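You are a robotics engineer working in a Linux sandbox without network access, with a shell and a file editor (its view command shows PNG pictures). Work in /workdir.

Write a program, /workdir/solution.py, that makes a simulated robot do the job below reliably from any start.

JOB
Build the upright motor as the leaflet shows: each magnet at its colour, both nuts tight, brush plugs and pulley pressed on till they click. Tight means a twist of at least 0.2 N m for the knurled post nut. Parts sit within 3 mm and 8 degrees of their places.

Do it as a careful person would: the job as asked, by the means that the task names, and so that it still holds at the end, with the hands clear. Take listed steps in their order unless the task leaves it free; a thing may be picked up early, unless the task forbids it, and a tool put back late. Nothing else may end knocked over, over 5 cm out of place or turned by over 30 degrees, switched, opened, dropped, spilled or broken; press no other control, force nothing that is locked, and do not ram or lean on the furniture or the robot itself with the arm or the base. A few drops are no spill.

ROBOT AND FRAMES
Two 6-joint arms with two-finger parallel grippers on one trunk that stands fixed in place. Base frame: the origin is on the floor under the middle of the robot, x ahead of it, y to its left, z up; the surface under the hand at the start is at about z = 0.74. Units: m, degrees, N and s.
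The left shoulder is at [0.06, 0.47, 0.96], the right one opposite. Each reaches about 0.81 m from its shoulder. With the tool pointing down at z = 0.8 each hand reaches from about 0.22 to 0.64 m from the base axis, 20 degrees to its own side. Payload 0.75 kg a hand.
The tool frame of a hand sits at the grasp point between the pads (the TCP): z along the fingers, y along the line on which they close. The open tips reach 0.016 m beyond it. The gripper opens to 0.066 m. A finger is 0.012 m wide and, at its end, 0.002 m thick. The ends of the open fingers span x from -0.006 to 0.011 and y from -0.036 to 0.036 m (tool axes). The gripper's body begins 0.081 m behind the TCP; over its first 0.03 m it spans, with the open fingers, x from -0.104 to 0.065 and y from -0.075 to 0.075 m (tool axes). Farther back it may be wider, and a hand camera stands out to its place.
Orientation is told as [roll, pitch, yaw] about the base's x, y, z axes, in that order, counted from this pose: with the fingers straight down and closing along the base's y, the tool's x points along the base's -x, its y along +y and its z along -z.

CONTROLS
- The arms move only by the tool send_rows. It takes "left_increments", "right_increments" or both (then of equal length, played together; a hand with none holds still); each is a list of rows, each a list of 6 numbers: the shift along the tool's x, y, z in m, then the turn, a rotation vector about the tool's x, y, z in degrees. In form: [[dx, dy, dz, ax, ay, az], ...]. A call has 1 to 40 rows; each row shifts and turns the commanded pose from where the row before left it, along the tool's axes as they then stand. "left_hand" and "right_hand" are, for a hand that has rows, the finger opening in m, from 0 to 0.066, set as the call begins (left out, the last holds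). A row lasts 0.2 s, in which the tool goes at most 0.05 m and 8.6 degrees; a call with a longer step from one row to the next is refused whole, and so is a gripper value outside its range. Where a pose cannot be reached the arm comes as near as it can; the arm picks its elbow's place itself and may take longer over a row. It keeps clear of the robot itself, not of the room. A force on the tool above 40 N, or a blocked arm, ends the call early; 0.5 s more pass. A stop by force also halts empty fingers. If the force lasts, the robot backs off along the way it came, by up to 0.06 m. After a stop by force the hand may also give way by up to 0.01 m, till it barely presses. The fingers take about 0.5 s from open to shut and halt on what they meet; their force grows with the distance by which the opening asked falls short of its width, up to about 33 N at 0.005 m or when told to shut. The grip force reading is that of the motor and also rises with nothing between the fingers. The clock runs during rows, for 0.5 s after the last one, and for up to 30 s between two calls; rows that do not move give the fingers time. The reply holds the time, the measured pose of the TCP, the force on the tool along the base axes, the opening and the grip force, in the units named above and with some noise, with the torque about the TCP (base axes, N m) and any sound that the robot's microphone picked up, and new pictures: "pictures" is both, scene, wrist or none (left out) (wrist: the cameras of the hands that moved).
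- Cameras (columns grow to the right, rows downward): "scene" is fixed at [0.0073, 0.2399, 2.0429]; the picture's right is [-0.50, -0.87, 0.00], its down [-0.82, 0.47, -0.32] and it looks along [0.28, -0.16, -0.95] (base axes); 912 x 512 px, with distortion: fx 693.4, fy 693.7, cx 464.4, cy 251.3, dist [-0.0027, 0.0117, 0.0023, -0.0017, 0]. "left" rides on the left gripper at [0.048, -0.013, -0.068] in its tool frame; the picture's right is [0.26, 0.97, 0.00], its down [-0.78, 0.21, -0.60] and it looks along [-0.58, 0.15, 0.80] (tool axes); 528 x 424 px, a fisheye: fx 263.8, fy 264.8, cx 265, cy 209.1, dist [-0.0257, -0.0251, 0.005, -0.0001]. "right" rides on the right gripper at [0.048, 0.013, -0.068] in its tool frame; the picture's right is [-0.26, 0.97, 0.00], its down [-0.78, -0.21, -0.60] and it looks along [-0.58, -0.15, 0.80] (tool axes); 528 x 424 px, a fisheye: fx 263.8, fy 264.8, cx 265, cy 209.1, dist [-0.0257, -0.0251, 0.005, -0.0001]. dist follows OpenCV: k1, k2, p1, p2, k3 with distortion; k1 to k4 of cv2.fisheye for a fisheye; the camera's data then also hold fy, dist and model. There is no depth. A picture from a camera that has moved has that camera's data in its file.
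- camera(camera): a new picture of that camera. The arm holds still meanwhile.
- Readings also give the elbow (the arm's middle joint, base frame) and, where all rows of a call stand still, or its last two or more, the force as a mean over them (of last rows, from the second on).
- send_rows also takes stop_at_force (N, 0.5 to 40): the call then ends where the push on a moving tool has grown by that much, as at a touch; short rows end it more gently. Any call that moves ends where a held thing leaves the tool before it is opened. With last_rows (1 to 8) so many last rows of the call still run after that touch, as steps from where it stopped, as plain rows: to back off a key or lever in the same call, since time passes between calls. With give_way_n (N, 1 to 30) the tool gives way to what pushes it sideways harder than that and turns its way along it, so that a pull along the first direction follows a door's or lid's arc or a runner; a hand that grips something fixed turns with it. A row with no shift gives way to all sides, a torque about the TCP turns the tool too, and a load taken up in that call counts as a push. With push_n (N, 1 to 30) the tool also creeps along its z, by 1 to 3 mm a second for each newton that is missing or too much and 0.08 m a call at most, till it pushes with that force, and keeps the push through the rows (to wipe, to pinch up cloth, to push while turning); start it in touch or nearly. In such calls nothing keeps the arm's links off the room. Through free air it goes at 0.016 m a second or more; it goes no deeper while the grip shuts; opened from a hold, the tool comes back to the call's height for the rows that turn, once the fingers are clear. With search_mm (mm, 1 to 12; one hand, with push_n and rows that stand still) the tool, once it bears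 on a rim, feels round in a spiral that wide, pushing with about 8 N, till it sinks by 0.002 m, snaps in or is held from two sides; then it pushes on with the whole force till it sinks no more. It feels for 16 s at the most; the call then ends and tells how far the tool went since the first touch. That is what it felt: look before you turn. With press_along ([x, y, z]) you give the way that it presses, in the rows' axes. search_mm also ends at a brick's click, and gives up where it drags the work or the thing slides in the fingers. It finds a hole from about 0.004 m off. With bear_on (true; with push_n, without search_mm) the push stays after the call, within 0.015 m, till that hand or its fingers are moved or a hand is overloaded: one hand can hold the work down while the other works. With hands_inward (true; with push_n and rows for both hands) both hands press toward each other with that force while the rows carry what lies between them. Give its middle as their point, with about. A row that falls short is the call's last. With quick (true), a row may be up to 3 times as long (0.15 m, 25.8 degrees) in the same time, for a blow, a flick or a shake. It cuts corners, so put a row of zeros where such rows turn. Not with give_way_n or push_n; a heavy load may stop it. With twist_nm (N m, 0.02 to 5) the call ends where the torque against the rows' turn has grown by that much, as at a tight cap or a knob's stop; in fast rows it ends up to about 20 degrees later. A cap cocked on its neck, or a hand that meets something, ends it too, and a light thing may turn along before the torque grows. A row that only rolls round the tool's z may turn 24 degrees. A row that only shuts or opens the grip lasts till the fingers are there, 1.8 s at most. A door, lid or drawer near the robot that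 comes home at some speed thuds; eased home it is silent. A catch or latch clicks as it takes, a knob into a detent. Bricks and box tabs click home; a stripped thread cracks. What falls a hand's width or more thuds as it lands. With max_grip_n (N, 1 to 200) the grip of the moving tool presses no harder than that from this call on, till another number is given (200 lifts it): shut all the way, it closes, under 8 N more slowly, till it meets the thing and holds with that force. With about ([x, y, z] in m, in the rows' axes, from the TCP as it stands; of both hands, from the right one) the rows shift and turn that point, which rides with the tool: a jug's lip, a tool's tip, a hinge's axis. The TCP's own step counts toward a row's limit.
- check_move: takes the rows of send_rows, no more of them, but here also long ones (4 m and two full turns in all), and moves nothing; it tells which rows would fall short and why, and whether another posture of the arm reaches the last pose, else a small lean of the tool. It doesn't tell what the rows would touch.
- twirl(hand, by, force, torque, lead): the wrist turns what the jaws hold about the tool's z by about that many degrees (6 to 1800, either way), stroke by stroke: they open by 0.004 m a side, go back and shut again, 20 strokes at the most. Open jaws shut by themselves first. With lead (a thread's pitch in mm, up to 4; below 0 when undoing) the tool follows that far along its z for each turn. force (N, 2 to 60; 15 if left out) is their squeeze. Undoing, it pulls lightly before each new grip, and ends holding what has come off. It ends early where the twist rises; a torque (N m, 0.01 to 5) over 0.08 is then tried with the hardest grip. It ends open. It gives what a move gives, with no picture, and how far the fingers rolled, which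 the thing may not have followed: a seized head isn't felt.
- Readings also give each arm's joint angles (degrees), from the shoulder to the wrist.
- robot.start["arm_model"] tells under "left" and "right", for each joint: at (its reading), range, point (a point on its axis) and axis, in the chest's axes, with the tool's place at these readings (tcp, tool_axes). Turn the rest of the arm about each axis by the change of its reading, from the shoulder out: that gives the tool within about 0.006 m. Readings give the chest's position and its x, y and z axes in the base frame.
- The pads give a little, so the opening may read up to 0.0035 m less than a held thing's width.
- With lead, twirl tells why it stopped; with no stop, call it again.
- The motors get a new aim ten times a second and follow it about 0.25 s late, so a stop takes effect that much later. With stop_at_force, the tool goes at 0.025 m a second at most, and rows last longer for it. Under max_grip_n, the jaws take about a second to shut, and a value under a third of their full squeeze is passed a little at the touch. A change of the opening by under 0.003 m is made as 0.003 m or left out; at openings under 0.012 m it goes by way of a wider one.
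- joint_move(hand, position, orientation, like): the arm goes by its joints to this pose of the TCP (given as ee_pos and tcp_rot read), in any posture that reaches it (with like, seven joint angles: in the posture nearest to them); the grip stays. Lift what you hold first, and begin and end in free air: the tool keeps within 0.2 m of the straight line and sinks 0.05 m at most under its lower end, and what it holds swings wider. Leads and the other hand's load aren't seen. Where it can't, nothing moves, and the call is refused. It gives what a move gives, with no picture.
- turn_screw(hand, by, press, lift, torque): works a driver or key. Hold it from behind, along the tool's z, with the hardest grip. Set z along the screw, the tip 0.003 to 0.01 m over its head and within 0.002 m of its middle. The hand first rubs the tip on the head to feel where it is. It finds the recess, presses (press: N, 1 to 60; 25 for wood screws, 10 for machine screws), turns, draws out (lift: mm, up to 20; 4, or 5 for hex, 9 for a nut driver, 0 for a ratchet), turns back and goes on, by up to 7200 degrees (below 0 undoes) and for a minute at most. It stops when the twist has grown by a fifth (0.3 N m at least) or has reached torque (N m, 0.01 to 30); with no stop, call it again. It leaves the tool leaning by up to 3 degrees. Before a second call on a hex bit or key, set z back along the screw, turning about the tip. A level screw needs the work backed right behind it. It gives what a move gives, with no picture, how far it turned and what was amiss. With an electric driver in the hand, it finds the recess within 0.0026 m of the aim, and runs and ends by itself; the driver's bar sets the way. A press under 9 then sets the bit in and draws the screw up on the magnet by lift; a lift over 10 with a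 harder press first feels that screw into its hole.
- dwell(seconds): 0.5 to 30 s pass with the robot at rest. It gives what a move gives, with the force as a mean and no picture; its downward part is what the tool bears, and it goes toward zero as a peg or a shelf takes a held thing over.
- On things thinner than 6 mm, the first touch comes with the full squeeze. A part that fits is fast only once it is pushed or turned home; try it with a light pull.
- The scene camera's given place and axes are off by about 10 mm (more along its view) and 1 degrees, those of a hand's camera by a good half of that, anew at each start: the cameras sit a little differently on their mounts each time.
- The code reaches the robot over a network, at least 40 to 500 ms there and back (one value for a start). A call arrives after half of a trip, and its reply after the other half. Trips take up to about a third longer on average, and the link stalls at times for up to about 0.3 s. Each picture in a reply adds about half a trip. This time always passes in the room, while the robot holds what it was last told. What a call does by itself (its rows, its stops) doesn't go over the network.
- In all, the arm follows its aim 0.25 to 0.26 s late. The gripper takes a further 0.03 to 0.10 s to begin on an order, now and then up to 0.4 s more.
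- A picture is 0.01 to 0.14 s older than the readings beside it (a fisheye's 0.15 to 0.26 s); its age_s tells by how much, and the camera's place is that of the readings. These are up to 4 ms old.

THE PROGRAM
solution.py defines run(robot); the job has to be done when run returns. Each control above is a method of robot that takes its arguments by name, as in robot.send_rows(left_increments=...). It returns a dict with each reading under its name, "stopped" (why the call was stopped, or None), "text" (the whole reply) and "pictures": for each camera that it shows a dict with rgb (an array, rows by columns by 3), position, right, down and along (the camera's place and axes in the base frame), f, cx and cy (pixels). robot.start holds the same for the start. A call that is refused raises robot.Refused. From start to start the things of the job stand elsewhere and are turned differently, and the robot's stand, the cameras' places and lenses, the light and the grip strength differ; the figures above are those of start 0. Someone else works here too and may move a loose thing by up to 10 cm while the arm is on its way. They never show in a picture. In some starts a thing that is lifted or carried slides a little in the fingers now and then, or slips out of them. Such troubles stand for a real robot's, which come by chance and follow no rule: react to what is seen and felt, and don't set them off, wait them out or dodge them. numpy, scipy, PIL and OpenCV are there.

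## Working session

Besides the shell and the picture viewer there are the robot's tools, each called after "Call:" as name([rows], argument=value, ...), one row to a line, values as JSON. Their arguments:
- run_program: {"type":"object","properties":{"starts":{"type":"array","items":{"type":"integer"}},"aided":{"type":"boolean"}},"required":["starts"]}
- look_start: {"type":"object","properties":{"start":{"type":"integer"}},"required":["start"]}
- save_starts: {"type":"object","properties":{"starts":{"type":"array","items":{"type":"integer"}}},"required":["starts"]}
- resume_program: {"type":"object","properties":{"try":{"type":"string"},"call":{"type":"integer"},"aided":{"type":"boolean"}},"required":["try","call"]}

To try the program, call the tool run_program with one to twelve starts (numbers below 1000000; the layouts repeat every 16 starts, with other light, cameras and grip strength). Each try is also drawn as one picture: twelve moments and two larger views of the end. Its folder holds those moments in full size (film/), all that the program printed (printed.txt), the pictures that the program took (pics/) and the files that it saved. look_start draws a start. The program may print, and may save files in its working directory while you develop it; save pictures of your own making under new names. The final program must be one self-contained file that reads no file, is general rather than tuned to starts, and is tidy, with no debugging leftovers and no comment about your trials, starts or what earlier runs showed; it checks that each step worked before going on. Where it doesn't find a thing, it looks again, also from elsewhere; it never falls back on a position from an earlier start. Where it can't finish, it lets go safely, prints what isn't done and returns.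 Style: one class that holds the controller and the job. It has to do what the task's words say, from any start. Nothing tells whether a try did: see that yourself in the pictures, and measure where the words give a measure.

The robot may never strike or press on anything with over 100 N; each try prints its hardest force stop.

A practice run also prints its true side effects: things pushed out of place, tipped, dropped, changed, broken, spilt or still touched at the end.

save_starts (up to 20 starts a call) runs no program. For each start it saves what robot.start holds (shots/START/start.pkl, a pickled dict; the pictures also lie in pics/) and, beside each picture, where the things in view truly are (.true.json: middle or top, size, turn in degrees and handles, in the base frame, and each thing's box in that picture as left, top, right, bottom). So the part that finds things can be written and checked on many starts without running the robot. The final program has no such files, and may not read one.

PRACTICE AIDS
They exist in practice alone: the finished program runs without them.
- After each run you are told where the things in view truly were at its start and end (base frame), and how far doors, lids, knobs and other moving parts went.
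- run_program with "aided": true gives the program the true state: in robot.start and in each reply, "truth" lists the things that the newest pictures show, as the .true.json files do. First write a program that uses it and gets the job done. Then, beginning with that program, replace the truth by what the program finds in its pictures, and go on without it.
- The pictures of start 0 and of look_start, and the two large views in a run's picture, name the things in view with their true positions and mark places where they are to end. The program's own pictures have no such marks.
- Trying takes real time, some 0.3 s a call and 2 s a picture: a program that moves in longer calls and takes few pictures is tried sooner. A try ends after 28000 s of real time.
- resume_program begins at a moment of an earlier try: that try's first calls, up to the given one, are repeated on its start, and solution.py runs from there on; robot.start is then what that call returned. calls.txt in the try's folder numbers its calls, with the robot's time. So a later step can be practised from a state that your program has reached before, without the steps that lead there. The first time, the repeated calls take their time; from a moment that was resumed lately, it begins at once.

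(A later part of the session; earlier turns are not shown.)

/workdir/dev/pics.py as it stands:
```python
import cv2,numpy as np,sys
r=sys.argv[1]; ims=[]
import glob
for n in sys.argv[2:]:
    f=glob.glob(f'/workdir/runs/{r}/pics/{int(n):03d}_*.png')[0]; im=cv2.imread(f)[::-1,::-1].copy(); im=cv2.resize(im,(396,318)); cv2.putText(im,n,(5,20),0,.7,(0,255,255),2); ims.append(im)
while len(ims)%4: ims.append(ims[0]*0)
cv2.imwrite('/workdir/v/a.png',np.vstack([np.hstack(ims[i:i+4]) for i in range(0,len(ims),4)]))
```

```bash
cd /workdir && ls runs/061_start331/pics/*.png | sed 's/.*\///; s/.png//' | awk -F_ '$1>=140 && $1<=375' | tr '\n' ' '; sed -n 1386,1450p solution.py; sed -n 1500,1570p solution.py; sed -n 1595,1632p solution.py;  sed -n 1694,1727p solution.py; sed -n 1842,1882p solution.py
```

```text
140_left 145_left 149_left 163_left 167_left 169_left 175_left 179_left 183_left 193_left 196_left 198_left 204_left 210_left 213_left 214_left 216_left 224_left 226_left 231_left 237_left 240_left 241_left 244_left 252_left 254_left 259_left 265_left 269_left 270_left 272_left 280_left 282_left 286_left 292_left 296_left 297_left 300_left 307_left 309_left 314_left 318_left 322_left 323_left 325_left 334_left 337_left 341_left 345_left 351_left 356_left 358_left 365_left 367_left 374_left                     found = self.refit_loose(other, view, 6)
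                    if found.support < 0.35:
                        self.lose(other, other.pose, 'is not where it was')

    def fit_held(self, hand, view, loosened):
        """Fits the part between the fingers, in which it only turns when it has been loosened.

        The picture tells little of its distance, so that is kept unless the part has slid up or down.
        """
        part, expected, others = self.arms[hand].held, self.carried(hand), self.scenery()
        body, pivot = part.kind.body, self.tool(hand) @ shift(*FINGERTIP) @ turn('y', heading(SIGHT[::-2]))
        angles, play = (range(-18, 19, 3), 2) if loosened else ((0,), 0.05)

        def change(found):
            return to_six(invert(pivot) @ found.pose @ invert(expected) @ pivot)

        def merit(found):
            return found.seen * (found.support - 0.3 - length(change(found) * [1, 2, 1, 0.5, 0.5, 0.5]) / 90)

        hold, swivel = shift(*part.kind.hold), part.kind.swivel
        poses = [pivot @ turn('y', angle) @ invert(pivot) @ expected @ hold @ turn('z', yaw) @ invert(hold)
                 for angle in angles for yaw in range(-swivel, swivel + 1, 5)]
        poses = search(view, body, poses, lattice((5, 2, 8), (0.5, 0.5, 1)) @ pivot[:3, :3].T, 1.0, others)
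        rocking = 0.1 if part.kind.square and not loosened else play + 0.35
        spread = [1.5, 0.5, 1.5, rocking + swivel / 15, play, rocking + swivel / 9]
        found = max((fit([view], body, pose, spread, others, frame=pivot) for pose in (expected, *poses[:5])), key=merit)
        moved, up = change(found)[:3] - [0, 0, part.illusion], pivot[2, :3]
        trust = up / np.square([0.4, 2, max(0.8, 42 / np.ptp(part.kind.skin[:, 0]))])
        slide, noise = trust @ moved / (trust @ up), max(2.2, 3.5 / np.sqrt(trust @ up))
        slide *= slide < -noise or loosened and slide > noise
        if found.seen:
            ray = visible_edges(view, body, found.pose, others)[0].mean(0) - view.camera[:3, 3]
            found.pose = shift(*ray * (slide * up[2] - change(found)[2]) / (ray @ pivot[:3, 2])) @ found.pose
        found.illusion = np.clip(part.illusion + 0.5 * (moved[2] - slide * up[2]), -2, 2)
        return found

    def check_way_round(self, hand, view):
        """Makes sure that a held nut has its boss on the side where it seemed to be from afar."""
        nut, others, pose, reverse = self.arms[hand].held, self.scenery(), self.carried(hand), upside_down(2 * KNURL_MIDDLE)

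        def evidence(guess):
            start = search(view, NUT.body, [guess], lattice((2, 2, 2), (1, 1, 1)), 1.0, others)[0]
            found = best_fit([view], NUT.body, [guess, start], [1.5, 1.5, 1.5, 3, 3, 0.01], others,
                             frame=pose @ shift(z=KNURL_MIDDLE), prior=guess)
            return found.seen * (found.support - 0.4)

        if evidence(pose @ reverse) > max(evidence(pose), 15) + 5:
            nut.grip, home = reverse @ nut.grip, nut.home @ reverse
            nut.home = shift(z=self.table - apply(home, NUT.skin)[:, 2].min()) @ home
            raise RuntimeError(f'the {nut.name} was taken the wrong way round')

    def refit_held(self, hand, view):
        """Measures how the part sits between the fingers, and tells whether it could be made out."""
        part = self.arms[hand].held
        found = self.fit_held(hand, view, part.struck)
        if found.support < 0.65 and not part.struck:
            turned = self.fit_held(hand, view, True)
            found = turned if turned.support > found.support + 0.12 else found
        if found.support > 0.45:
            part.grip, part.illusion = invert(found.pose) @ self.tool(hand), found.illusion
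        if part.kind is NUT:
            self.check_way_round(hand, view)
        view.obstacles.append((part.kind.body, self.carried(hand)))
        return found.support > 0.45

        if gap > proud + 2.6:
            part.fitted = False
            raise RuntimeError(f'the {part.name} stands {gap:.0f} mm above its seat')

    # ---------------------------------------------------------- taking and putting

    def reach_for(self, part, plan):
        """Brings the open fingers down on either side of a loose part, measuring it on the way."""
        hand, across = plan.hand, (part.pose @ plan.grip)[:3, 1]
        rise = apply(part.pose, part.kind.skin)[:, 2].max() - apply(part.pose @ plan.grip, FINGERTIP)[2] + 10
        above = shift(*rise * ([0, 0, 1] - across[2] * across) / (1 - across[2] ** 2))
        self.make_way_for(hand)
        self.travel(hand, self.reachable(hand, shift(z=28) @ above @ part.pose @ plan.grip), WIDE_OPEN)
        view = self.look(hand)
        self.confirm(part, view, 12)
        self.confirm_neighbours(part, view)
        part.failures.append(plan)  # until it has come off
        goal = part.pose @ plan.grip
        self.glide(hand, above @ goal, opening=self.free_opening(hand, goal, part))
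        tolerance = np.clip((self.opening(hand) - part.width) / 6, 1.2, 2)
        self.settle(hand, above @ goal, tolerance)
        self.confirm(part, self.look(hand), 4)
        goal = part.pose @ plan.grip
        sunk = self.table + 0.6 - apply(goal, skin_of(fingers(self.opening(hand))))[:, 2].min()
        goal[2, 3] += max(sunk, 0)
        self.glide(hand, goal, pace=4)
        if abs(across[2]) < 0.25:
            self.settle(hand, goal, tolerance, 2)
        else:  # the lower finger reaches under the part and would flick it away on the way up
            self.glide(hand, goal, pace=2)
        if self.tool(hand)[2, 3] > goal[2, 3] + 3.5:
            self.lift(hand, 30)
            self.lose(part, part.pose, 'is in the way of the fingers')
        if sunk > 0 and abs(across[2]) > 0.06:  # of two fingers at unlike heights, the lower one is to feel the table
            self.glide(hand, shift(z=-3) @ self.tool(hand))

    def pick(self, part, plan):
        hand, arm = plan.hand, self.arms[plan.hand]
        part.pose, part.width = plan.start, plan.width
        self.reach_for(part, plan)
        opening, tool = self.opening(hand), self.tool(hand)
        if self.squeeze(hand, 0, max_grip_n=200, may_stop=True):
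            tool = self.tool(hand)
        if abs(self.opening(hand) + 1 - part.width) > min(4, part.width / 2 + 0.5):
            self.squeeze(hand, opening, may_stop=True)
            self.lose(part, part.pose, 'was not gripped well')
        grip = invert(part.pose) @ tool
        part.grip = invert(plan.swing) @ grip @ shift(y=(invert(grip) @ plan.grip)[1, 3])
        part.home, part.pose, arm.held = part.pose @ plan.swing, None, part
        part.struck, part.illusion = False, 0.0
        self.lift(hand, 30)
        self.refit_held(hand, self.look(hand))

    def let_go(self, hand, pose):
        arm = self.arms[hand]
        part, arm.held = arm.held, None
        part.pose = pose
        self.squeeze(hand, self.free_opening(hand, self.tool(hand), part))
        self.lift(hand, 36)

    def set_down(self, hand, pose):
        """Puts the held part on the table."""
        part = self.arms[hand].held
        self.travel(hand, self.reachable(hand, shift(z=25) @ pose @ part.grip))
        self.refit_held(hand, self.look(hand))
        self.glide(hand, shift(z=8) @ pose @ part.grip)
        self.settle(hand, shift(z=8) @ pose @ part.grip, 2.0, 3)
        self.glide(hand, shift(z=-3) @ pose @ part.grip, pace=2)
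        self.let_go(hand, shift(*self.carried(hand)[:2, 3] - pose[:2, 3]) @ pose)

    def nudge(self, bar):
        return True

    def empty_hands(self):
        for hand, arm in self.arms.items():
            if arm.held:
                self.set_down(hand, self.place_for(hand))

    # ---------------------------------------------------------- putting a part in

    def over_seat(self, seat, mouth, height=0):
        """The true pose of a part on its way down to its seat, at a height over one of its mouths."""
        pose = shift(z=mouth.height + height - seat[2, 3]) @ seat @ shift(mouth.aside)
        result = self.foot @ pose
        if mouth.host:
            host = self.parts[mouth.host]
            result[:2, 3] = (host.pose @ invert(host.seat) @ pose)[:2, 3]
        return result

    def align(self, part, plan):
        """Holds the part just over its first mouth and measures both anew."""
        hand, seat, mouth = plan.hand, plan.seat, part.mouths[0]
        self.travel(hand, self.reachable(hand, self.over_seat(seat, mouth, 18) @ part.grip, 594))
        for hover, tolerance in ((12, 2.5), (6, 1.2), (6, 1.2)):
            before = self.over_seat(seat, mouth, hover) @ part.grip
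            self.settle(hand, before, tolerance, point=invert(part.grip)[:3, 3])
            view = self.look(hand)
            seen = self.refit_held(hand, view)
            if length(to_six(plan.grip @ invert(part.grip))[3:] * [1, 1, 1.2]) > 12:  # twisted, it may spring out
                raise RuntimeError(f'the {part.name} has turned between the fingers')
            self.refit_motor(view)
            if mouth.host:
                self.refit_host(self.parts[mouth.host], view)
            change = to_six(invert(before) @ self.over_seat(seat, mouth, hover) @ part.grip)
            if seen and hover == 6 and length(change) < 1.2:
                return
        if not seen:
            raise RuntimeError(f'the {part.name} cannot be made out between the fingers')

        return self.lower(hand, self.over_seat(seat, mouth, seat[2, 3] + part.kind.proud - 3 - mouth.height)) < 7

    def put_in(self, part, plan):
        hand = plan.hand
        for doubt, pecks in ((0.9, 5), (1.3, 6), (1.7, 8), (2.0, 8)):
            self.align(part, plan)
            if self.enter(hand, plan.seat, doubt, pecks) or self.clicked:
                break
            part.struck = not part.kind.square
        else:
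            raise RuntimeError(f'the {part.name} does not go in')
        if part.kind.fastening == 'press':
            self.press(hand, apply(invert(part.grip), part.kind.hold), 25)
        part.fitted = True
        self.let_go(hand, self.foot @ shift(z=part.kind.proud) @ part.seat)
        self.check_seated(hand, part, part.kind.proud)

    def bring(self, part):
        """Takes a loose part to its seat, by way of the table where one carry will not do."""
        for _ in range(4):
            plan = self.plan_carry(part)
            if not plan:
                self.oriented = part.kind is BRIDGE and not self.on_motor(part.pose) and self.nudge(part)
                self.lose(part, part.pose, 'lay where no arm could take it to its place')
            self.pick(plan.part, plan)
            if plan.seat is not None:
                self.put_in(part, plan)
                return
            self.set_down(plan.hand, plan.end @ plan.swing)
            plan.part.failures.pop()
        raise RuntimeError(f'the {part.name} gets no nearer to its place')

    # ---------------------------------------------------------- pressing home

    # ---------------------------------------------------------- the job

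    def install(self, part):
        """Does one step of the leaflet, and begins it anew after a mishap. Tells whether it is done."""
        self.clicked = False
        for _ in range(9):
            try:
                self.empty_hands()
                self.find(part)
                if not part.fitted:
                    self.bring(part)
                if part.kind.fastening == 'screw':
                    self.screw_down(part)
                elif part.kind.fastening == 'press' and not self.clicked:
                    self.press_home(part)
                part.done, part.pose = True, self.foot @ part.seat
                return True
            except (RuntimeError, ValueError) as mishap:
                print(f'{part.name}: {mishap}')
        return False

    def stand_clear(self):
        for _ in range(3):
            try:
                self.empty_hands()
                for hand in HANDS:
                    self.park(hand)
                return
            except (RuntimeError, ValueError) as mishap:
                print(f'while standing clear: {mishap}')

    def build(self):
        to_do = [name for name, *_ in STEPS]
        while to_do and self.install(self.parts[to_do[0]]):
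            del to_do[0]
        self.stand_clear()
        print('Not done: ' + ', '.join(to_do) if to_do else 'The motor is built.')


def run(robot):
    MotorBuilder(robot).build()
```

```bash
cd /workdir && python3 dev/pics.py 061_start331 163 167 169 175 179 183 193 196 198 204 210 213 214 216 224 226 231 237 240 241
```

```text
(no output)
```

View /workdir/v/a.png

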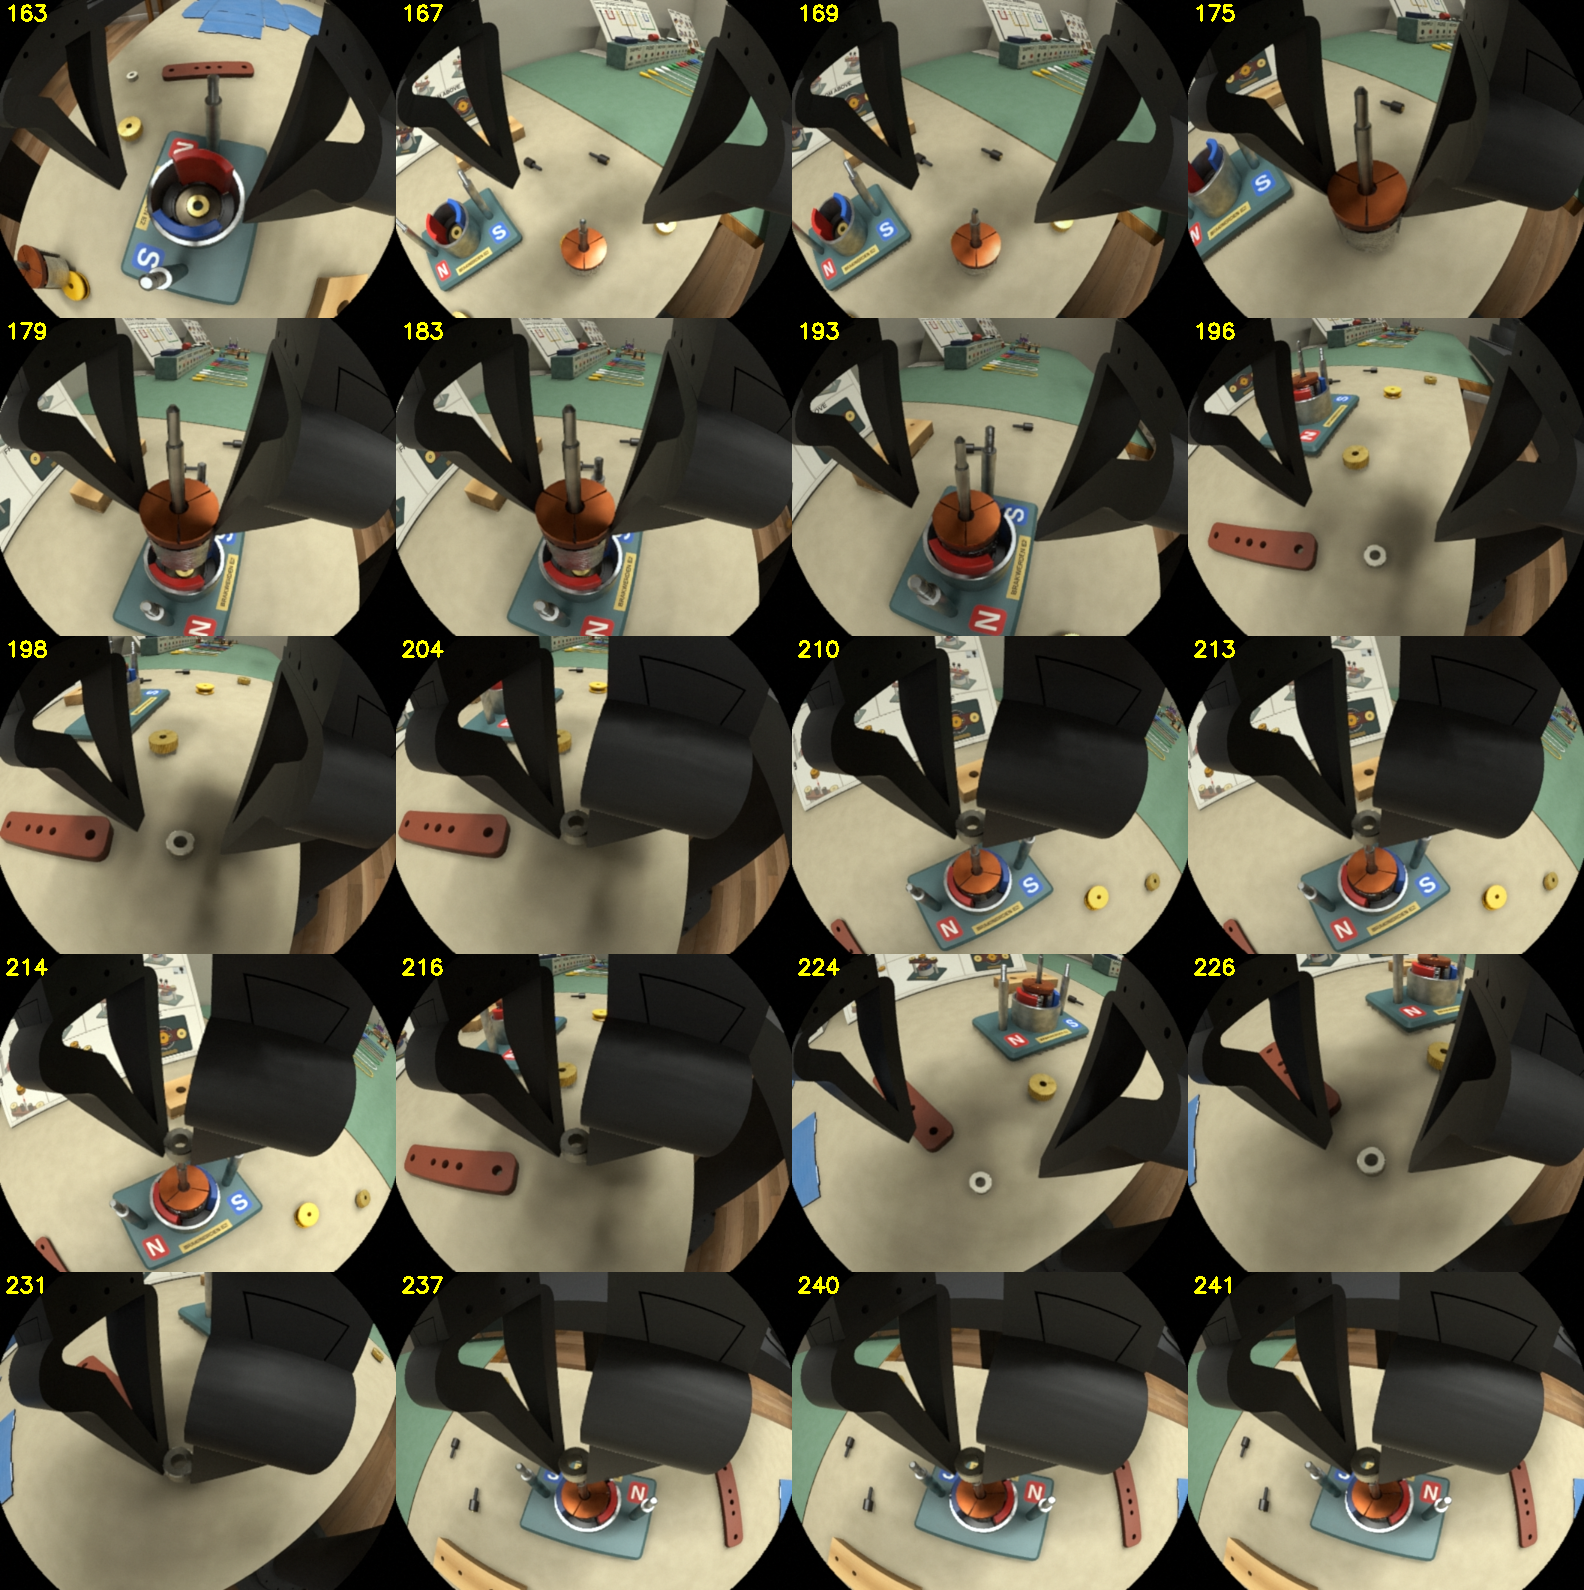

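```bash
cd /workdir && ls runs/061_start331/pics/*.png | sed 's/.*\///; s/.png//' | awk -F_ '$1>=370 && $1<=480' | tr '\n' ' '; python3 dev/pics.py 061_start331 272 280 282 286 $(ls runs/061_start331/pics/*.png | sed 's/.*\///; s/.png//' | awk -F_ '$1>=374 {print $1}' | head -16)
```

```text
374_left 379_left 382_left 383_left 385_left 393_left 395_left 399_left 404_left 408_left 419_left 422_left 424_left 426_left 433_left 438_left 443_left 445_left 459_left 462_left 465_left 469_left 473_left 476_left 
```

View /workdir/v/a.png

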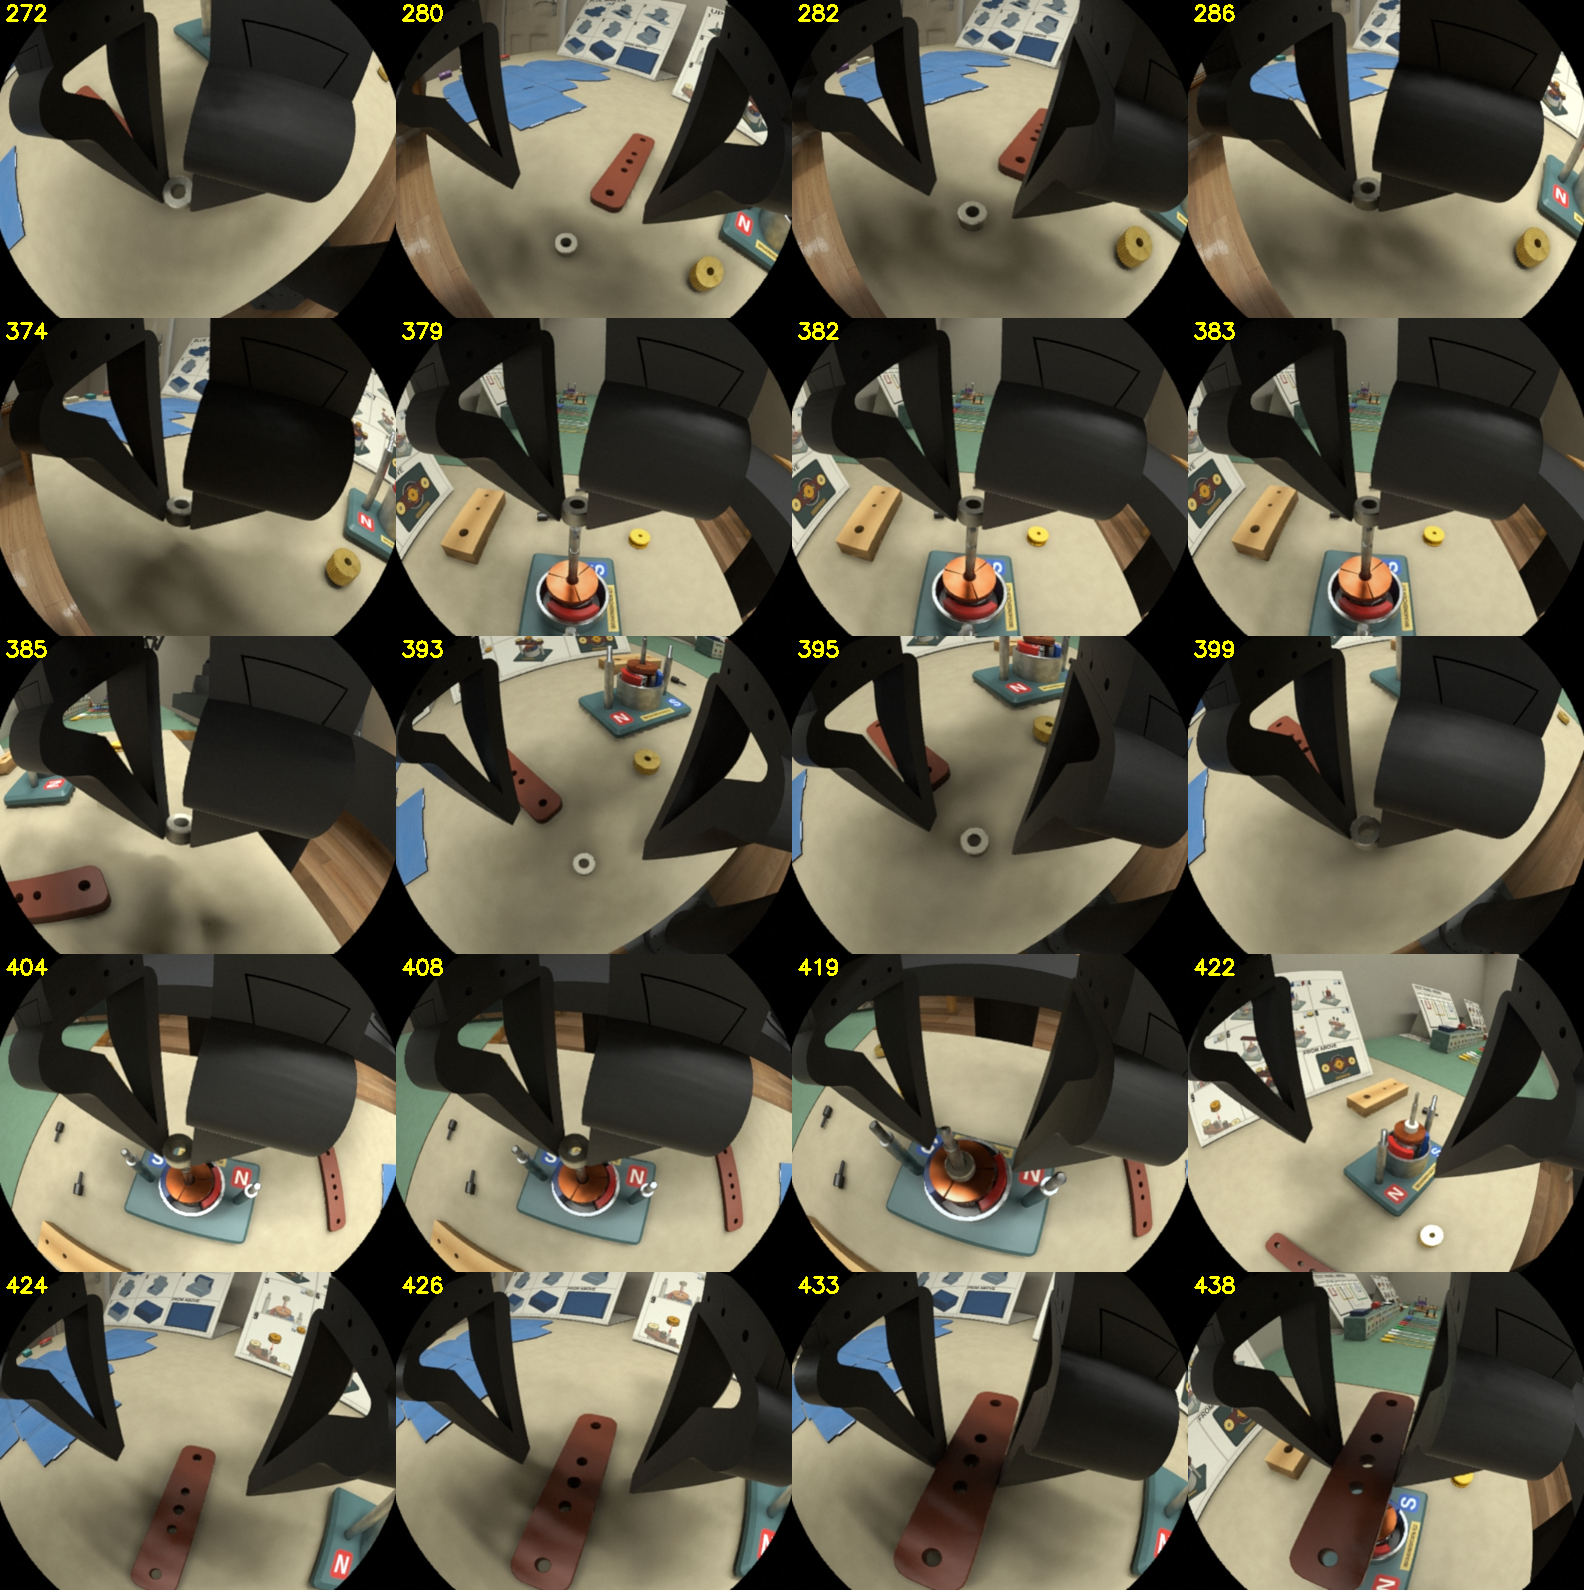

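```bash
cd /workdir && sed -n 296,446p solution.py; sed -n 565,630p solution.py
```

```text
# ------------------------------------------------------------------ vision

CELL, MARGIN = 1.5, 48


def make_view(picture):
    """A hand camera's picture, with its pose and the (body, pose) pairs that stand in front of it."""
    smooth = cv2.GaussianBlur(picture['rgb'].astype(np.float32), (0, 0), 0.6)
    return Record(lens=picture, smooth=smooth, camera=np.eye(4), obstacles=[])


def project(view, points):
    lens, p = view.lens, apply(invert(view.camera), points)
    k, off_axis = lens['dist'], length(p[..., :2]) + 1e-12
    angle = np.minimum(np.arctan2(off_axis, p[..., 2]), 1.3)
    a = angle * angle
    scale = angle * (1 + a * (k[0] + a * (k[1] + a * (k[2] + a * k[3])))) / off_axis
    return np.stack([lens['f'] * p[..., 0] * scale + lens['cx'], lens['fy'] * p[..., 1] * scale + lens['cy']], -1)


def in_picture(view, pixels, margin=4):
    rows, columns = view.smooth.shape[:2]
    u, v = pixels[..., 0], pixels[..., 1]
    return ((u > margin) & (v > margin) & (u < columns - 1 - margin) & (v < rows - 1 - margin)
            & (np.hypot(u - view.lens['cx'], v - view.lens['cy']) < view.lens['f'] - 4 - margin))


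def in_sight(view, points, others=(), pad=0.4):
    seen = in_picture(view, project(view, points))
    for body, pose in [*view.obstacles, *others]:
        back = invert(pose)
        seen[seen] = ~hidden(body, apply(back, points[seen]), apply(back, view.camera[:3, 3]), pad)
    return seen


def colours_at(view, pixels):
    grid = pixels.reshape(len(pixels), -1, 2).astype(np.float32)
    found = cv2.remap(view.smooth, grid[..., 0], grid[..., 1], cv2.INTER_LINEAR, borderMode=cv2.BORDER_REPLICATE)
    return found.reshape(*pixels.shape[:-1], 3)


def visible_edges(view, body, pose, others=()):
    """Points on the edges in sight, their pixels, their normals in the picture and their weights."""
    eye = apply(invert(pose), view.camera[:3, 3])
    edges = outline(body, eye)
    edges = edges[~hidden(body, edges[:, :3], eye)]
    edges = edges[in_sight(view, apply(pose, edges[:, :3]), others)]
    points = apply(pose, edges[:, :3])
    pixels = project(view, points)
    along = (project(view, points + 0.05 * edges[:, 3:6] @ pose[:3, :3].T) - pixels) / 0.05
    scale = length(along) + 1e-9
    return points, pixels, along[:, ::-1] * [1, -1] / scale[:, None], edges[:, 6] * np.minimum(scale / 1.5, 1)


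def hue_first(colours):
    return (colours - 0.75 * colours.mean(-1, keepdims=True)).astype(np.float32)


def nearest_edges(view, pixels, normals, reach, vivid=False):
    """Distance along each normal to the best edge in the picture, and that edge's strength."""
    steps = np.arange(-reach - 1.5, reach + 1.51, 0.5)
    across = pixels[:, None] + steps[None, :, None] * normals[:, None]
    profile = sum(colours_at(view, across + k * (normals[:, ::-1] * [-1, 1])[:, None]) for k in (-1, 0, 1)) / 3
    profile = hue_first(profile) if vivid else profile
    slope, steps = length(profile[:, 4:] - profile[:, :-4]) / 2, steps[2:-2]
    middle = slope[:, 1:-1]
    peak = (middle >= slope[:, :-2]) & (middle > slope[:, 2:]) & (middle > 3)
    merit = np.where(peak, np.minimum(middle, 30) ** 0.7 * np.exp(-0.5 * (steps[1:-1] / (0.7 * reach)) ** 2), 0)
    i, k = np.arange(len(pixels)), merit.argmax(1) + 1
    a, b, c = slope[i, k - 1], slope[i, k], slope[i, k + 1]
    distance = steps[k] + np.clip(0.25 * (a - c) / np.minimum(a - 2 * b + c, -1e-6), -0.25, 0.25)
    return distance, np.where(merit.max(1) > 0, b, 0)


def edge_maps(view, blur, vivid):
    """Edge strength in eight directions, blurred by so many pixels."""
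    image = hue_first(view.smooth) if vivid else view.smooth
    gx, gy = (cv2.Sobel(image, cv2.CV_32F, *order, scale=1 / 8) for order in ((1, 0), (0, 1)))
    xx, yy, xy = (gx * gx).sum(2), (gy * gy).sum(2), (gx * gy).sum(2)
    strength = np.sqrt(xx + yy)
    strength = np.clip((strength - 1.5) / (strength + 6), 0, 1)
    maps = [(strength * (np.maximum(((xx - yy) * c + 2 * xy * s) / (xx + yy + 1e-6), 0) ** 2 - 0.2))
            for c, s in (polar(1, 45 * k).astype(np.float32) for k in range(8))]
    return np.stack([cv2.GaussianBlur(m, (0, 0), blur) for m in maps])


def match_edges(view, maps, body, pose, shifts, others, samples):
    """How well a body's edges match a picture's edge maps under each of the shifts."""
    found = visible_edges(view, body, pose, others)
    if len(found[0]) < 6:
        return np.zeros(len(shifts))
    stride = -(-len(found[0]) // samples)
    points, _, normals, weights = (a[::stride] for a in found)
    way = np.round(np.arctan2(normals[:, 1], normals[:, 0]) * 8 / np.pi).astype(int) % 8
    pixels = project(view, points + shifts[:, None])
    inside = in_picture(view, pixels)
    u, v = np.moveaxis(np.where(inside[..., None], pixels + 0.5, 0).astype(int), -1, 0)
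    return (maps[way, v, u] * inside) @ weights / (weights.sum() + 5 / stride)


def best_first(matches):
    return [pose for _, pose in sorted(matches, key=lambda match: -match[0])]


def search(view, body, poses, shifts, blur, others=(), samples=100):
    """Each of the poses under the shift that matches the picture best, the best match first."""
    maps = edge_maps(view, blur, body[0].vivid)
    scores = [match_edges(view, maps, body, pose, shifts, others, samples) for pose in poses]
    return best_first((score.max(), shift(*shifts[score.argmax()]) @ pose) for score, pose in zip(scores, poses))


def fit(views, body, pose, spread, others=(), frame=None, prior=None, reaches=(4, 3, 2, 2)):
    """Fits a body's edges to the pictures. Spread is how far it may lie from the prior, along and about the frame.

    The result tells the pose, the share of the edges that were found there, and the weight of those in sight.
    """
    prior = pose if prior is None else prior
    frame = prior if frame is None else frame
    back, stiffness = invert(frame), 1 / np.square(spread, dtype=float)
    state = to_six(back @ pose @ invert(prior) @ frame)
    result = Record(pose=pose, support=0.0, seen=0.0)
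    for reach in reaches:
        rows = [np.zeros((0, 9))]
        for view in views:
            points, pixels, normals, weights = visible_edges(view, body, result.pose, others)
            if len(points):
                gain = np.stack([((project(view, points + 0.05 * axis) - pixels) * normals).sum(1) / 0.05
                                 for axis in frame[:3, :3].T], 1)
                rows.append(np.c_[gain, np.radians(np.cross(apply(back, points) - state[:3], gain)),
                                  np.transpose(nearest_edges(view, pixels, normals, reach, body[0].vivid)), weights])
        rows = np.vstack(rows)
        if len(rows) < 6:
            return Record(pose=result.pose, support=0.0, seen=0.0)
        gain, (distance, strength, weights) = rows[:, :6], rows[:, 6:].T
        step = np.zeros(6)
        for scale in reach / np.arange(1, 5):
            trust = weights * np.minimum(strength, 16) / 16 / (1 + ((distance - gain @ step) / scale) ** 2)
            step = np.linalg.solve(gain.T @ (gain * trust[:, None]) + np.diag(stiffness),
                                   gain.T @ (trust * distance) - stiffness * state)
        state = to_six(shift(*(state[:3] + step[:3])) @ from_six([0, 0, 0, *step[3:]]) @ from_six([0, 0, 0, *state[3:]]))
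        matched = (strength > 4) * np.exp(-((distance - gain @ step) / 1.1) ** 4)
        result = Record(pose=frame @ from_six(state) @ back @ prior, support=weights @ matched / weights.sum(),
                        seen=weights.sum())
    return result


def best_fit(views, body, poses, spread, others=(), **options):
    return max((fit(views, body, pose, spread, others, **options) for pose in poses),
               key=lambda found: found.support * found.seen / (found.seen + 10))


def kind_of(body, colour, width, hold, rests, spins=ALL_ROUND, bearings=(0,), raised=3, spare_holds=(), skews=(0,),
            rocks=0, flips=False, swivel=0, square=False, sunk=0, blind=0, entry=UPRIGHT, drift=0, proud=0, fastening=None):
    """Describes a kind of part.

    colour: in logs against the table. width, hold, bearings: the span, the point and the directions that the
    fingertips take; on a lying part the point is raised. spare_holds: other widths and points that will do to move it
    about, each with the angle by which it swings round as the fingers shut. skews: sideways leans of the hand for that.
    rests: its poses on the table, the usual one first. rocks: how far it rolls over with its hollow side up.
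    spins, flips: the turns that change nothing. swivel: how far it may twist about its z between the fingers.
    square: its flat sides keep it square between them.
    sunk: its height when it stands in the parts block. blind: up to this angle from above, it hides its own way in.
    entry: how it is tilted on that way. drift: how far it is led past its seat, along its x, so that a wall guides it.
    proud: how far it stands above its seat until it is fastened.
    """
    skin = skin_of(body)
    return Record(body=body, skin=skin, colour=colour, width=width, hold=np.array(hold, float), rests=rests, spins=spins,
                  bearings=bearings, raised=raised, spare_holds=spare_holds, skews=skews, rocks=rocks, flips=flips,
                  swivel=swivel, square=square, sunk=sunk, blind=blind, entry=entry, drift=drift, proud=proud,
                  fastening=fastening, middle=(skin.min(0) + skin.max(0)) / 2)


def magnet(colour):
    """A magnet's origin lies between its lower tips. It goes in with its lower end first along the ring's wall."""
    on_its_back = shift(0, -4, 25.1) @ turn('x', 12) @ on_side(-MAGNET_CHORD, 19.3)
    return kind_of([prism(25.1, 0, 38.6, at=(-MAGNET_CHORD, 0), bore=19.75, arc=(-47.2, 47.2), vivid=True)], colour, 36.8,
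                   (3.7, 0, 31), [shift(-5.9), on_its_back, on_side(0, 19.3, -90)], (0,), TWO_WAYS,
                   skews=(0, 10, -10), rocks=12, flips=True, swivel=15, entry=turn('y', -13), drift=5)


RING = kind_of([prism(28.6, 0.4, 31, bore=25.65, edges='bottom sides', step=2),
                prism(28.05, 31, 32.4, bore=25.65, edges='top', step=2)],
               (-0.46, -0.46, -0.47), 58, (0, 0, 16), [UPRIGHT, on_side(29, 16)], flips=True)
RED_MAGNET, BLUE_MAGNET = magnet((-0.35, -0.95, -1.0)), magnet((-0.9, -0.74, -0.37))
ARMATURE = kind_of([prism(2, 0, 12.8, edges='sides'), prism(17.8, 12.8, 41.3), prism(18, 44.1, 51.2),
                    prism(4.4, 51.2, 51.7, edges='top'), prism(2.9, 51.2, 85, edges='top sides', step=1),
                    prism(1.9, 85, 96.5, edges='sides', step=1), prism(1.05, 96.5, 98, edges='top')],
                   (-0.4, -0.55, -0.62), 36, (0, 0, 42.5), [UPRIGHT, on_side(18, 45)], sunk=9.2)
COLLAR = kind_of([prism(7.3, 0, 8.2, bore=3.5, step=1)], (0.13, 0.18, 0.29), 15, (0, 0, 1.7), [UPRIGHT, on_side(7.4, 3.9)],
                 flips=True)
BRIDGE = kind_of([prism(8, 0, 8, half=(58, 14), step=2,
                        holes=[(0, 0, 3.6), (14.5, 0, 3.1), (-14.5, 0, 3.1), (POST_Y, 0, 3.7), (-POST_Y, 0, 3.7)])],
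                 (-0.36, -0.72, -0.77), 28, (0, 0, 1.7), [UPRIGHT], TWO_WAYS,
                 spare_holds=[(28, (side * x, 0, 1.7), swing)
                              for side in (1, -1) for x, swing in ((22, 0), (45, 0), (48, 10), (48, -10))],
                 skews=(0, 4, -4, 7, -7, 10, -10), square=True, blind=27)
NUT = kind_of([prism(6.4, -0.3, 3.5, bore=3.2, edges='bottom hole', step=1), prism(12.1, 3.5, 13, bore=3.2, step=1)],
              (0.1, 0.11, 0), 24.2, (0, 0, 3.8), [UPRIGHT, on_side(12.1, 8), upside_down(13)], proud=5.5, fastening='screw')
PLUG = kind_of([prism(1.3, 0, 2, edges='bottom', step=1), prism(2.55, 2, 17.2, edges='sides', step=1),
                prism(6.4, 17.2, 29.8, edges='bottom sides', step=1), prism(5.9, 29.8, 30.3, edges='top', step=1),
                prism(3.15, 30.3, 31, edges='top', step=1)],
               (-0.87, -0.88, -0.87), 13, (0, 0, 20), [on_side(6.4, 15.5), upside_down(31)], raised=5,
               spare_holds=[(5.1, (0, 0, 9), 0)], sunk=5.3, blind=23, proud=1.3, fastening='press')
PULLEY = kind_of([prism(14.1, 0.4, 2.4, edges='bottom sides', step=1.2), prism(11, 2.4, 9.6, edges=''),
                  prism(14.1, 9.6, 11.3, edges='bottom sides', step=1.2),
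                  prism(13.5, 11.3, 12, bore=2.7, edges='top', step=1.2)],
                 (0.14, 0.04, -0.6), 28, (0, 0, 1.7), [UPRIGHT, on_side(14.1, 6)], raised=4.3, flips=True, proud=1,
                 fastening='press')
BLOCK = kind_of([prism(0, 0, 22, half=(25, 62), step=3, holes=[(0, 33, 5.5), (0, -13.5, 3.2), (0, -46, 3.2)])],
                (0.01, -0.1, -0.28), 50, (0, 0, 11), [UPRIGHT], (0,))

FINGERTIP, TOE = np.array([3.3, 0, 16]), np.array([7.0, 0, 16])
SIGHT = np.array([-0.47, 0, 0.88])  # from the hand's camera to the fingertips
KEY_TOP, BRIDGE_TOP, SHOULDER, SHAFT_TOP = 22.6, 83.0, 99.5, 112.5


def mouth_at(height, play, host=None, aside=0):
```

```bash
cd /workdir; grep -l "cannot be made out" runs/*/printed.txt | while read f; do echo $f $(grep -c "cannot be made out" $f) $(grep -m1 "cannot be made out" $f | cut -c1-80); done; sed -n 244,294p solution.py; sed -n 537,551p solution.py; sed -n 826,896p solution.py
```

```text
runs/031_start13/printed.txt 2 ring: the ring cannot be made out between the fingers
runs/033_start13/printed.txt 1 red magnet: the red magnet cannot be made out between the fingers
runs/033_start41/printed.txt 1 bridge: the bridge cannot be made out between the fingers
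runs/061_start331/printed.txt 7 collar: the collar cannot be made out between the fingers
def finger(side):
    """One finger, with its inner face at y = 0."""
    def mirrored(points):
        return np.array(points, float) * [1, side, 1]

    a, b, c, d, e = mirrored([(-1.53, -0.06, 16), (8.13, -0.06, 16), (8.13, 2.22, 16), (-23.55, 6.09, -44),
                              (16.12, 19.55, -24)])
    lines = [line_edge(a + (b - a) * 0.12, b + (a - b) * 0.12, 0.85), line_edge(a + (d - a) * 0.02, d, 1.55),
             line_edge(c + (e - c) * 0.03, e, 1.4)]
    blade = [(x, y, 16) for x in (-1.53, 8.13) for y in (-0.06, 2.22)]
    blade += [(x, y, -64) for x in (-30.9, 24.1) for y in (8.1, 36.9)]
    root = [(x, y, z) for x, z in ((17.5, -36), (25.5, -41), (31.5, -46), (33.5, -56), (31.5, -70), (0, -80),
                                   (-34.5, -80), (-28.5, -58)) for y in (7, 9 - z / 2)]
    return [convex(mirrored(blade), lines), convex(mirrored(root))]


FINGERS = {side: finger(side) for side in (1, -1)}


def fingers(opening):
    body = []
    for side, solids in FINGERS.items():
        offset = np.array([0, side * opening / 2, 0])
        for solid in solids:
            planes = solid.planes.copy()
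            planes[:, 3] -= planes[:, :3] @ offset
            body.append(Record(planes=planes, skin=solid.skin + offset, corners=[], vivid=False,
                               lines=solid.lines + [*offset, 0, 0, 0, 0]))
    return body


HOUSING = [convex([(x, side * y, z) for x, y, z in corners for side in (1, -1)]) for corners in (
    [(side * x, y, z) for side in (1, -1) for x, y in ((23, 75), (34, 20)) for z in (-75, -95)],
    [(-20, 15, -100), (-103, 23, -93), (-113, 23, -120), (-70, 23, -140), (-20, 15, -135)],
    [(30, 25, -72), (52, 25, -65), (64, 25, -76), (60, 25, -90), (30, 25, -90)],
    [(x, 32, z) for x in (-30, 30) for z in range(-95, -231, -27)])]
HOUSING_CORNERS = skin_of(HOUSING)

PLATE_TOP, POST_Y, POST_TOP, STUD_TOP = 14.0, 46.0, 74.5, 92.0
FOOT_FACE = [prism(7, 5, 10, half=(45.1, 65.1), step=3, weight=0.4),
             prism(0, 14, 14.1, at=(-37.05, 0), half=(4.7, 26.2), edges='top', step=2),
             prism(25.1, 14, 14.4, edges='top'),
             *[prism(5.9, 14, 14.1, at=(-25.05, y), half=(10.9, 10.9), edges='top', step=2) for y in (45.4, -45.4)]]
FOOT = [*FOOT_FACE,
        prism(7, 9, 13.9, half=(42, 62), edges='', step=3),
        prism(7.6, 14.4, 23.5, bore=3.2, edges='top sides'),
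        prism(19, 14.4, 22.6, bore=16.45, edges='top', weight=0.5),
        *[prism(24.4, 14.4, 22.6, bore=19, arc=(a - 38, a + 38), edges='top', weight=0.5) for a in (0, 180)],
        *[prism(4.84, 14, POST_TOP, at=(0, y), step=2) for y in (POST_Y, -POST_Y)],
        *[prism(2.96, POST_TOP, 90.8, at=(0, y), edges='top sides') for y in (POST_Y, -POST_Y)]]

def locate_camera(picture, nominal, opening):
    """The camera's true pose on the tool, from where the fingers appear in its picture."""
    view, body = make_view(picture), fingers(opening)
    pose = search(view, body, [invert(nominal)], lattice((18,) * 3, (1.2,) * 3), 2.0, samples=70)[0]
    found = fit([view], body, pose, [10] * 3 + [1.5] * 3, frame=np.eye(4), prior=invert(nominal), reaches=(6, 4, 3, 2, 2))
    return invert(found.pose)


# ------------------------------------------------------------------ the parts
# A part's frame has its origin under its middle and z upward as it sits in the motor.

ALL_ROUND, TWO_WAYS = range(0, 360, 15), (0, 180)
UPRIGHT = np.eye(4)
MAGNET_CHORD, KNURL_MIDDLE = 13.4, 8.25

class MotorBuilder:
    """Drives both arms and puts the motor together. A step that goes wrong raises a RuntimeError."""

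    def __init__(self, robot):
        self.robot, self.reply = robot, robot.start
        self.table, self.foot, self.area = TABLE_HEIGHT, None, None
        self.oriented, self.surveys, self.sightings = False, 0, {}
        self.clicked = False
        self.parts = {name: Record(name=name, kind=kind, seat=seat, mouths=mouths, pose=None, last_seen=None, fitted=False,
                                   done=False, failures=[])
                      for name, kind, seat, mouths in (*STEPS, ('parts block', BLOCK, None, None))}
        self.arms = {}
        chest = shift(*np.multiply(robot.start['chest position'], 1000))
        for hand in HANDS:
            shoulder = apply(chest, np.multiply(robot.start['arm_model'][hand]['point'][1], 1000))
            self.arms[hand] = Record(shoulder=shoulder, offsets=np.zeros(6), command=self.reading(hand),
                                     mount=self.camera_mount(hand), held=None, parked=False)

    # ---------------------------------------------------------- readings

    def reading(self, hand):
        pose = shift(*np.multiply(self.reply[hand + '_ee_pos'], 1000))
        pose[:3, :3] = Rotation.from_euler('xyz', self.reply[hand + '_tcp_rot'], degrees=True).as_matrix()
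        return pose @ POINTING_DOWN

    def angles(self, hand):
        """The joint angles as the motors read them."""
        return joints(self.arms[hand].shoulder, self.reading(hand))

    def aims(self, hand):
        """The joint angles as they are commanded."""
        return joints(self.arms[hand].shoulder, self.arms[hand].command)

    def tool(self, hand):
        """Where the tool truly is."""
        arm = self.arms[hand]
        return forward(arm.shoulder, self.angles(hand) + arm.offsets)

    def carried(self, hand):
        """The true pose of what the hand holds."""
        return self.tool(hand) @ invert(self.arms[hand].held.grip)

    def opening(self, hand):
        return 1000 * self.reply[hand + '_gripper_width']

    def wrist_torque(self, hand):
        """The torque with which the wrist turns clockwise, its own friction included."""
        return -np.dot(self.reply[hand + '_torque'], self.reading(hand)[:3, 2])

    def camera_mount(self, hand):
        """The camera's true pose on the tool."""
        picture = self.reply['pictures'][hand]
        camera = shift(*np.multiply(picture['position'], 1000))
        camera[:3, :3] = Rotation.from_matrix(np.transpose([picture[k] for k in ('right', 'down', 'along')])).as_matrix()
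        return locate_camera(picture, invert(self.reading(hand)) @ camera, self.opening(hand))

    def look(self, hand):
        self.send(hand, [], pictures='wrist')
        view = make_view(self.reply['pictures'][hand])
        view.hand, view.angles, view.jaws = hand, self.angles(hand), fingers(self.opening(hand))
        return self.situate(view)

    def situate(self, view):
        """Sets where a picture was taken from, by what is now known of the arm."""
        arm = self.arms[view.hand]
        tool = forward(arm.shoulder, view.angles + arm.offsets)
        view.camera, view.obstacles = tool @ arm.mount, [(view.jaws, tool)]
        return view

    # ---------------------------------------------------------- motion
```

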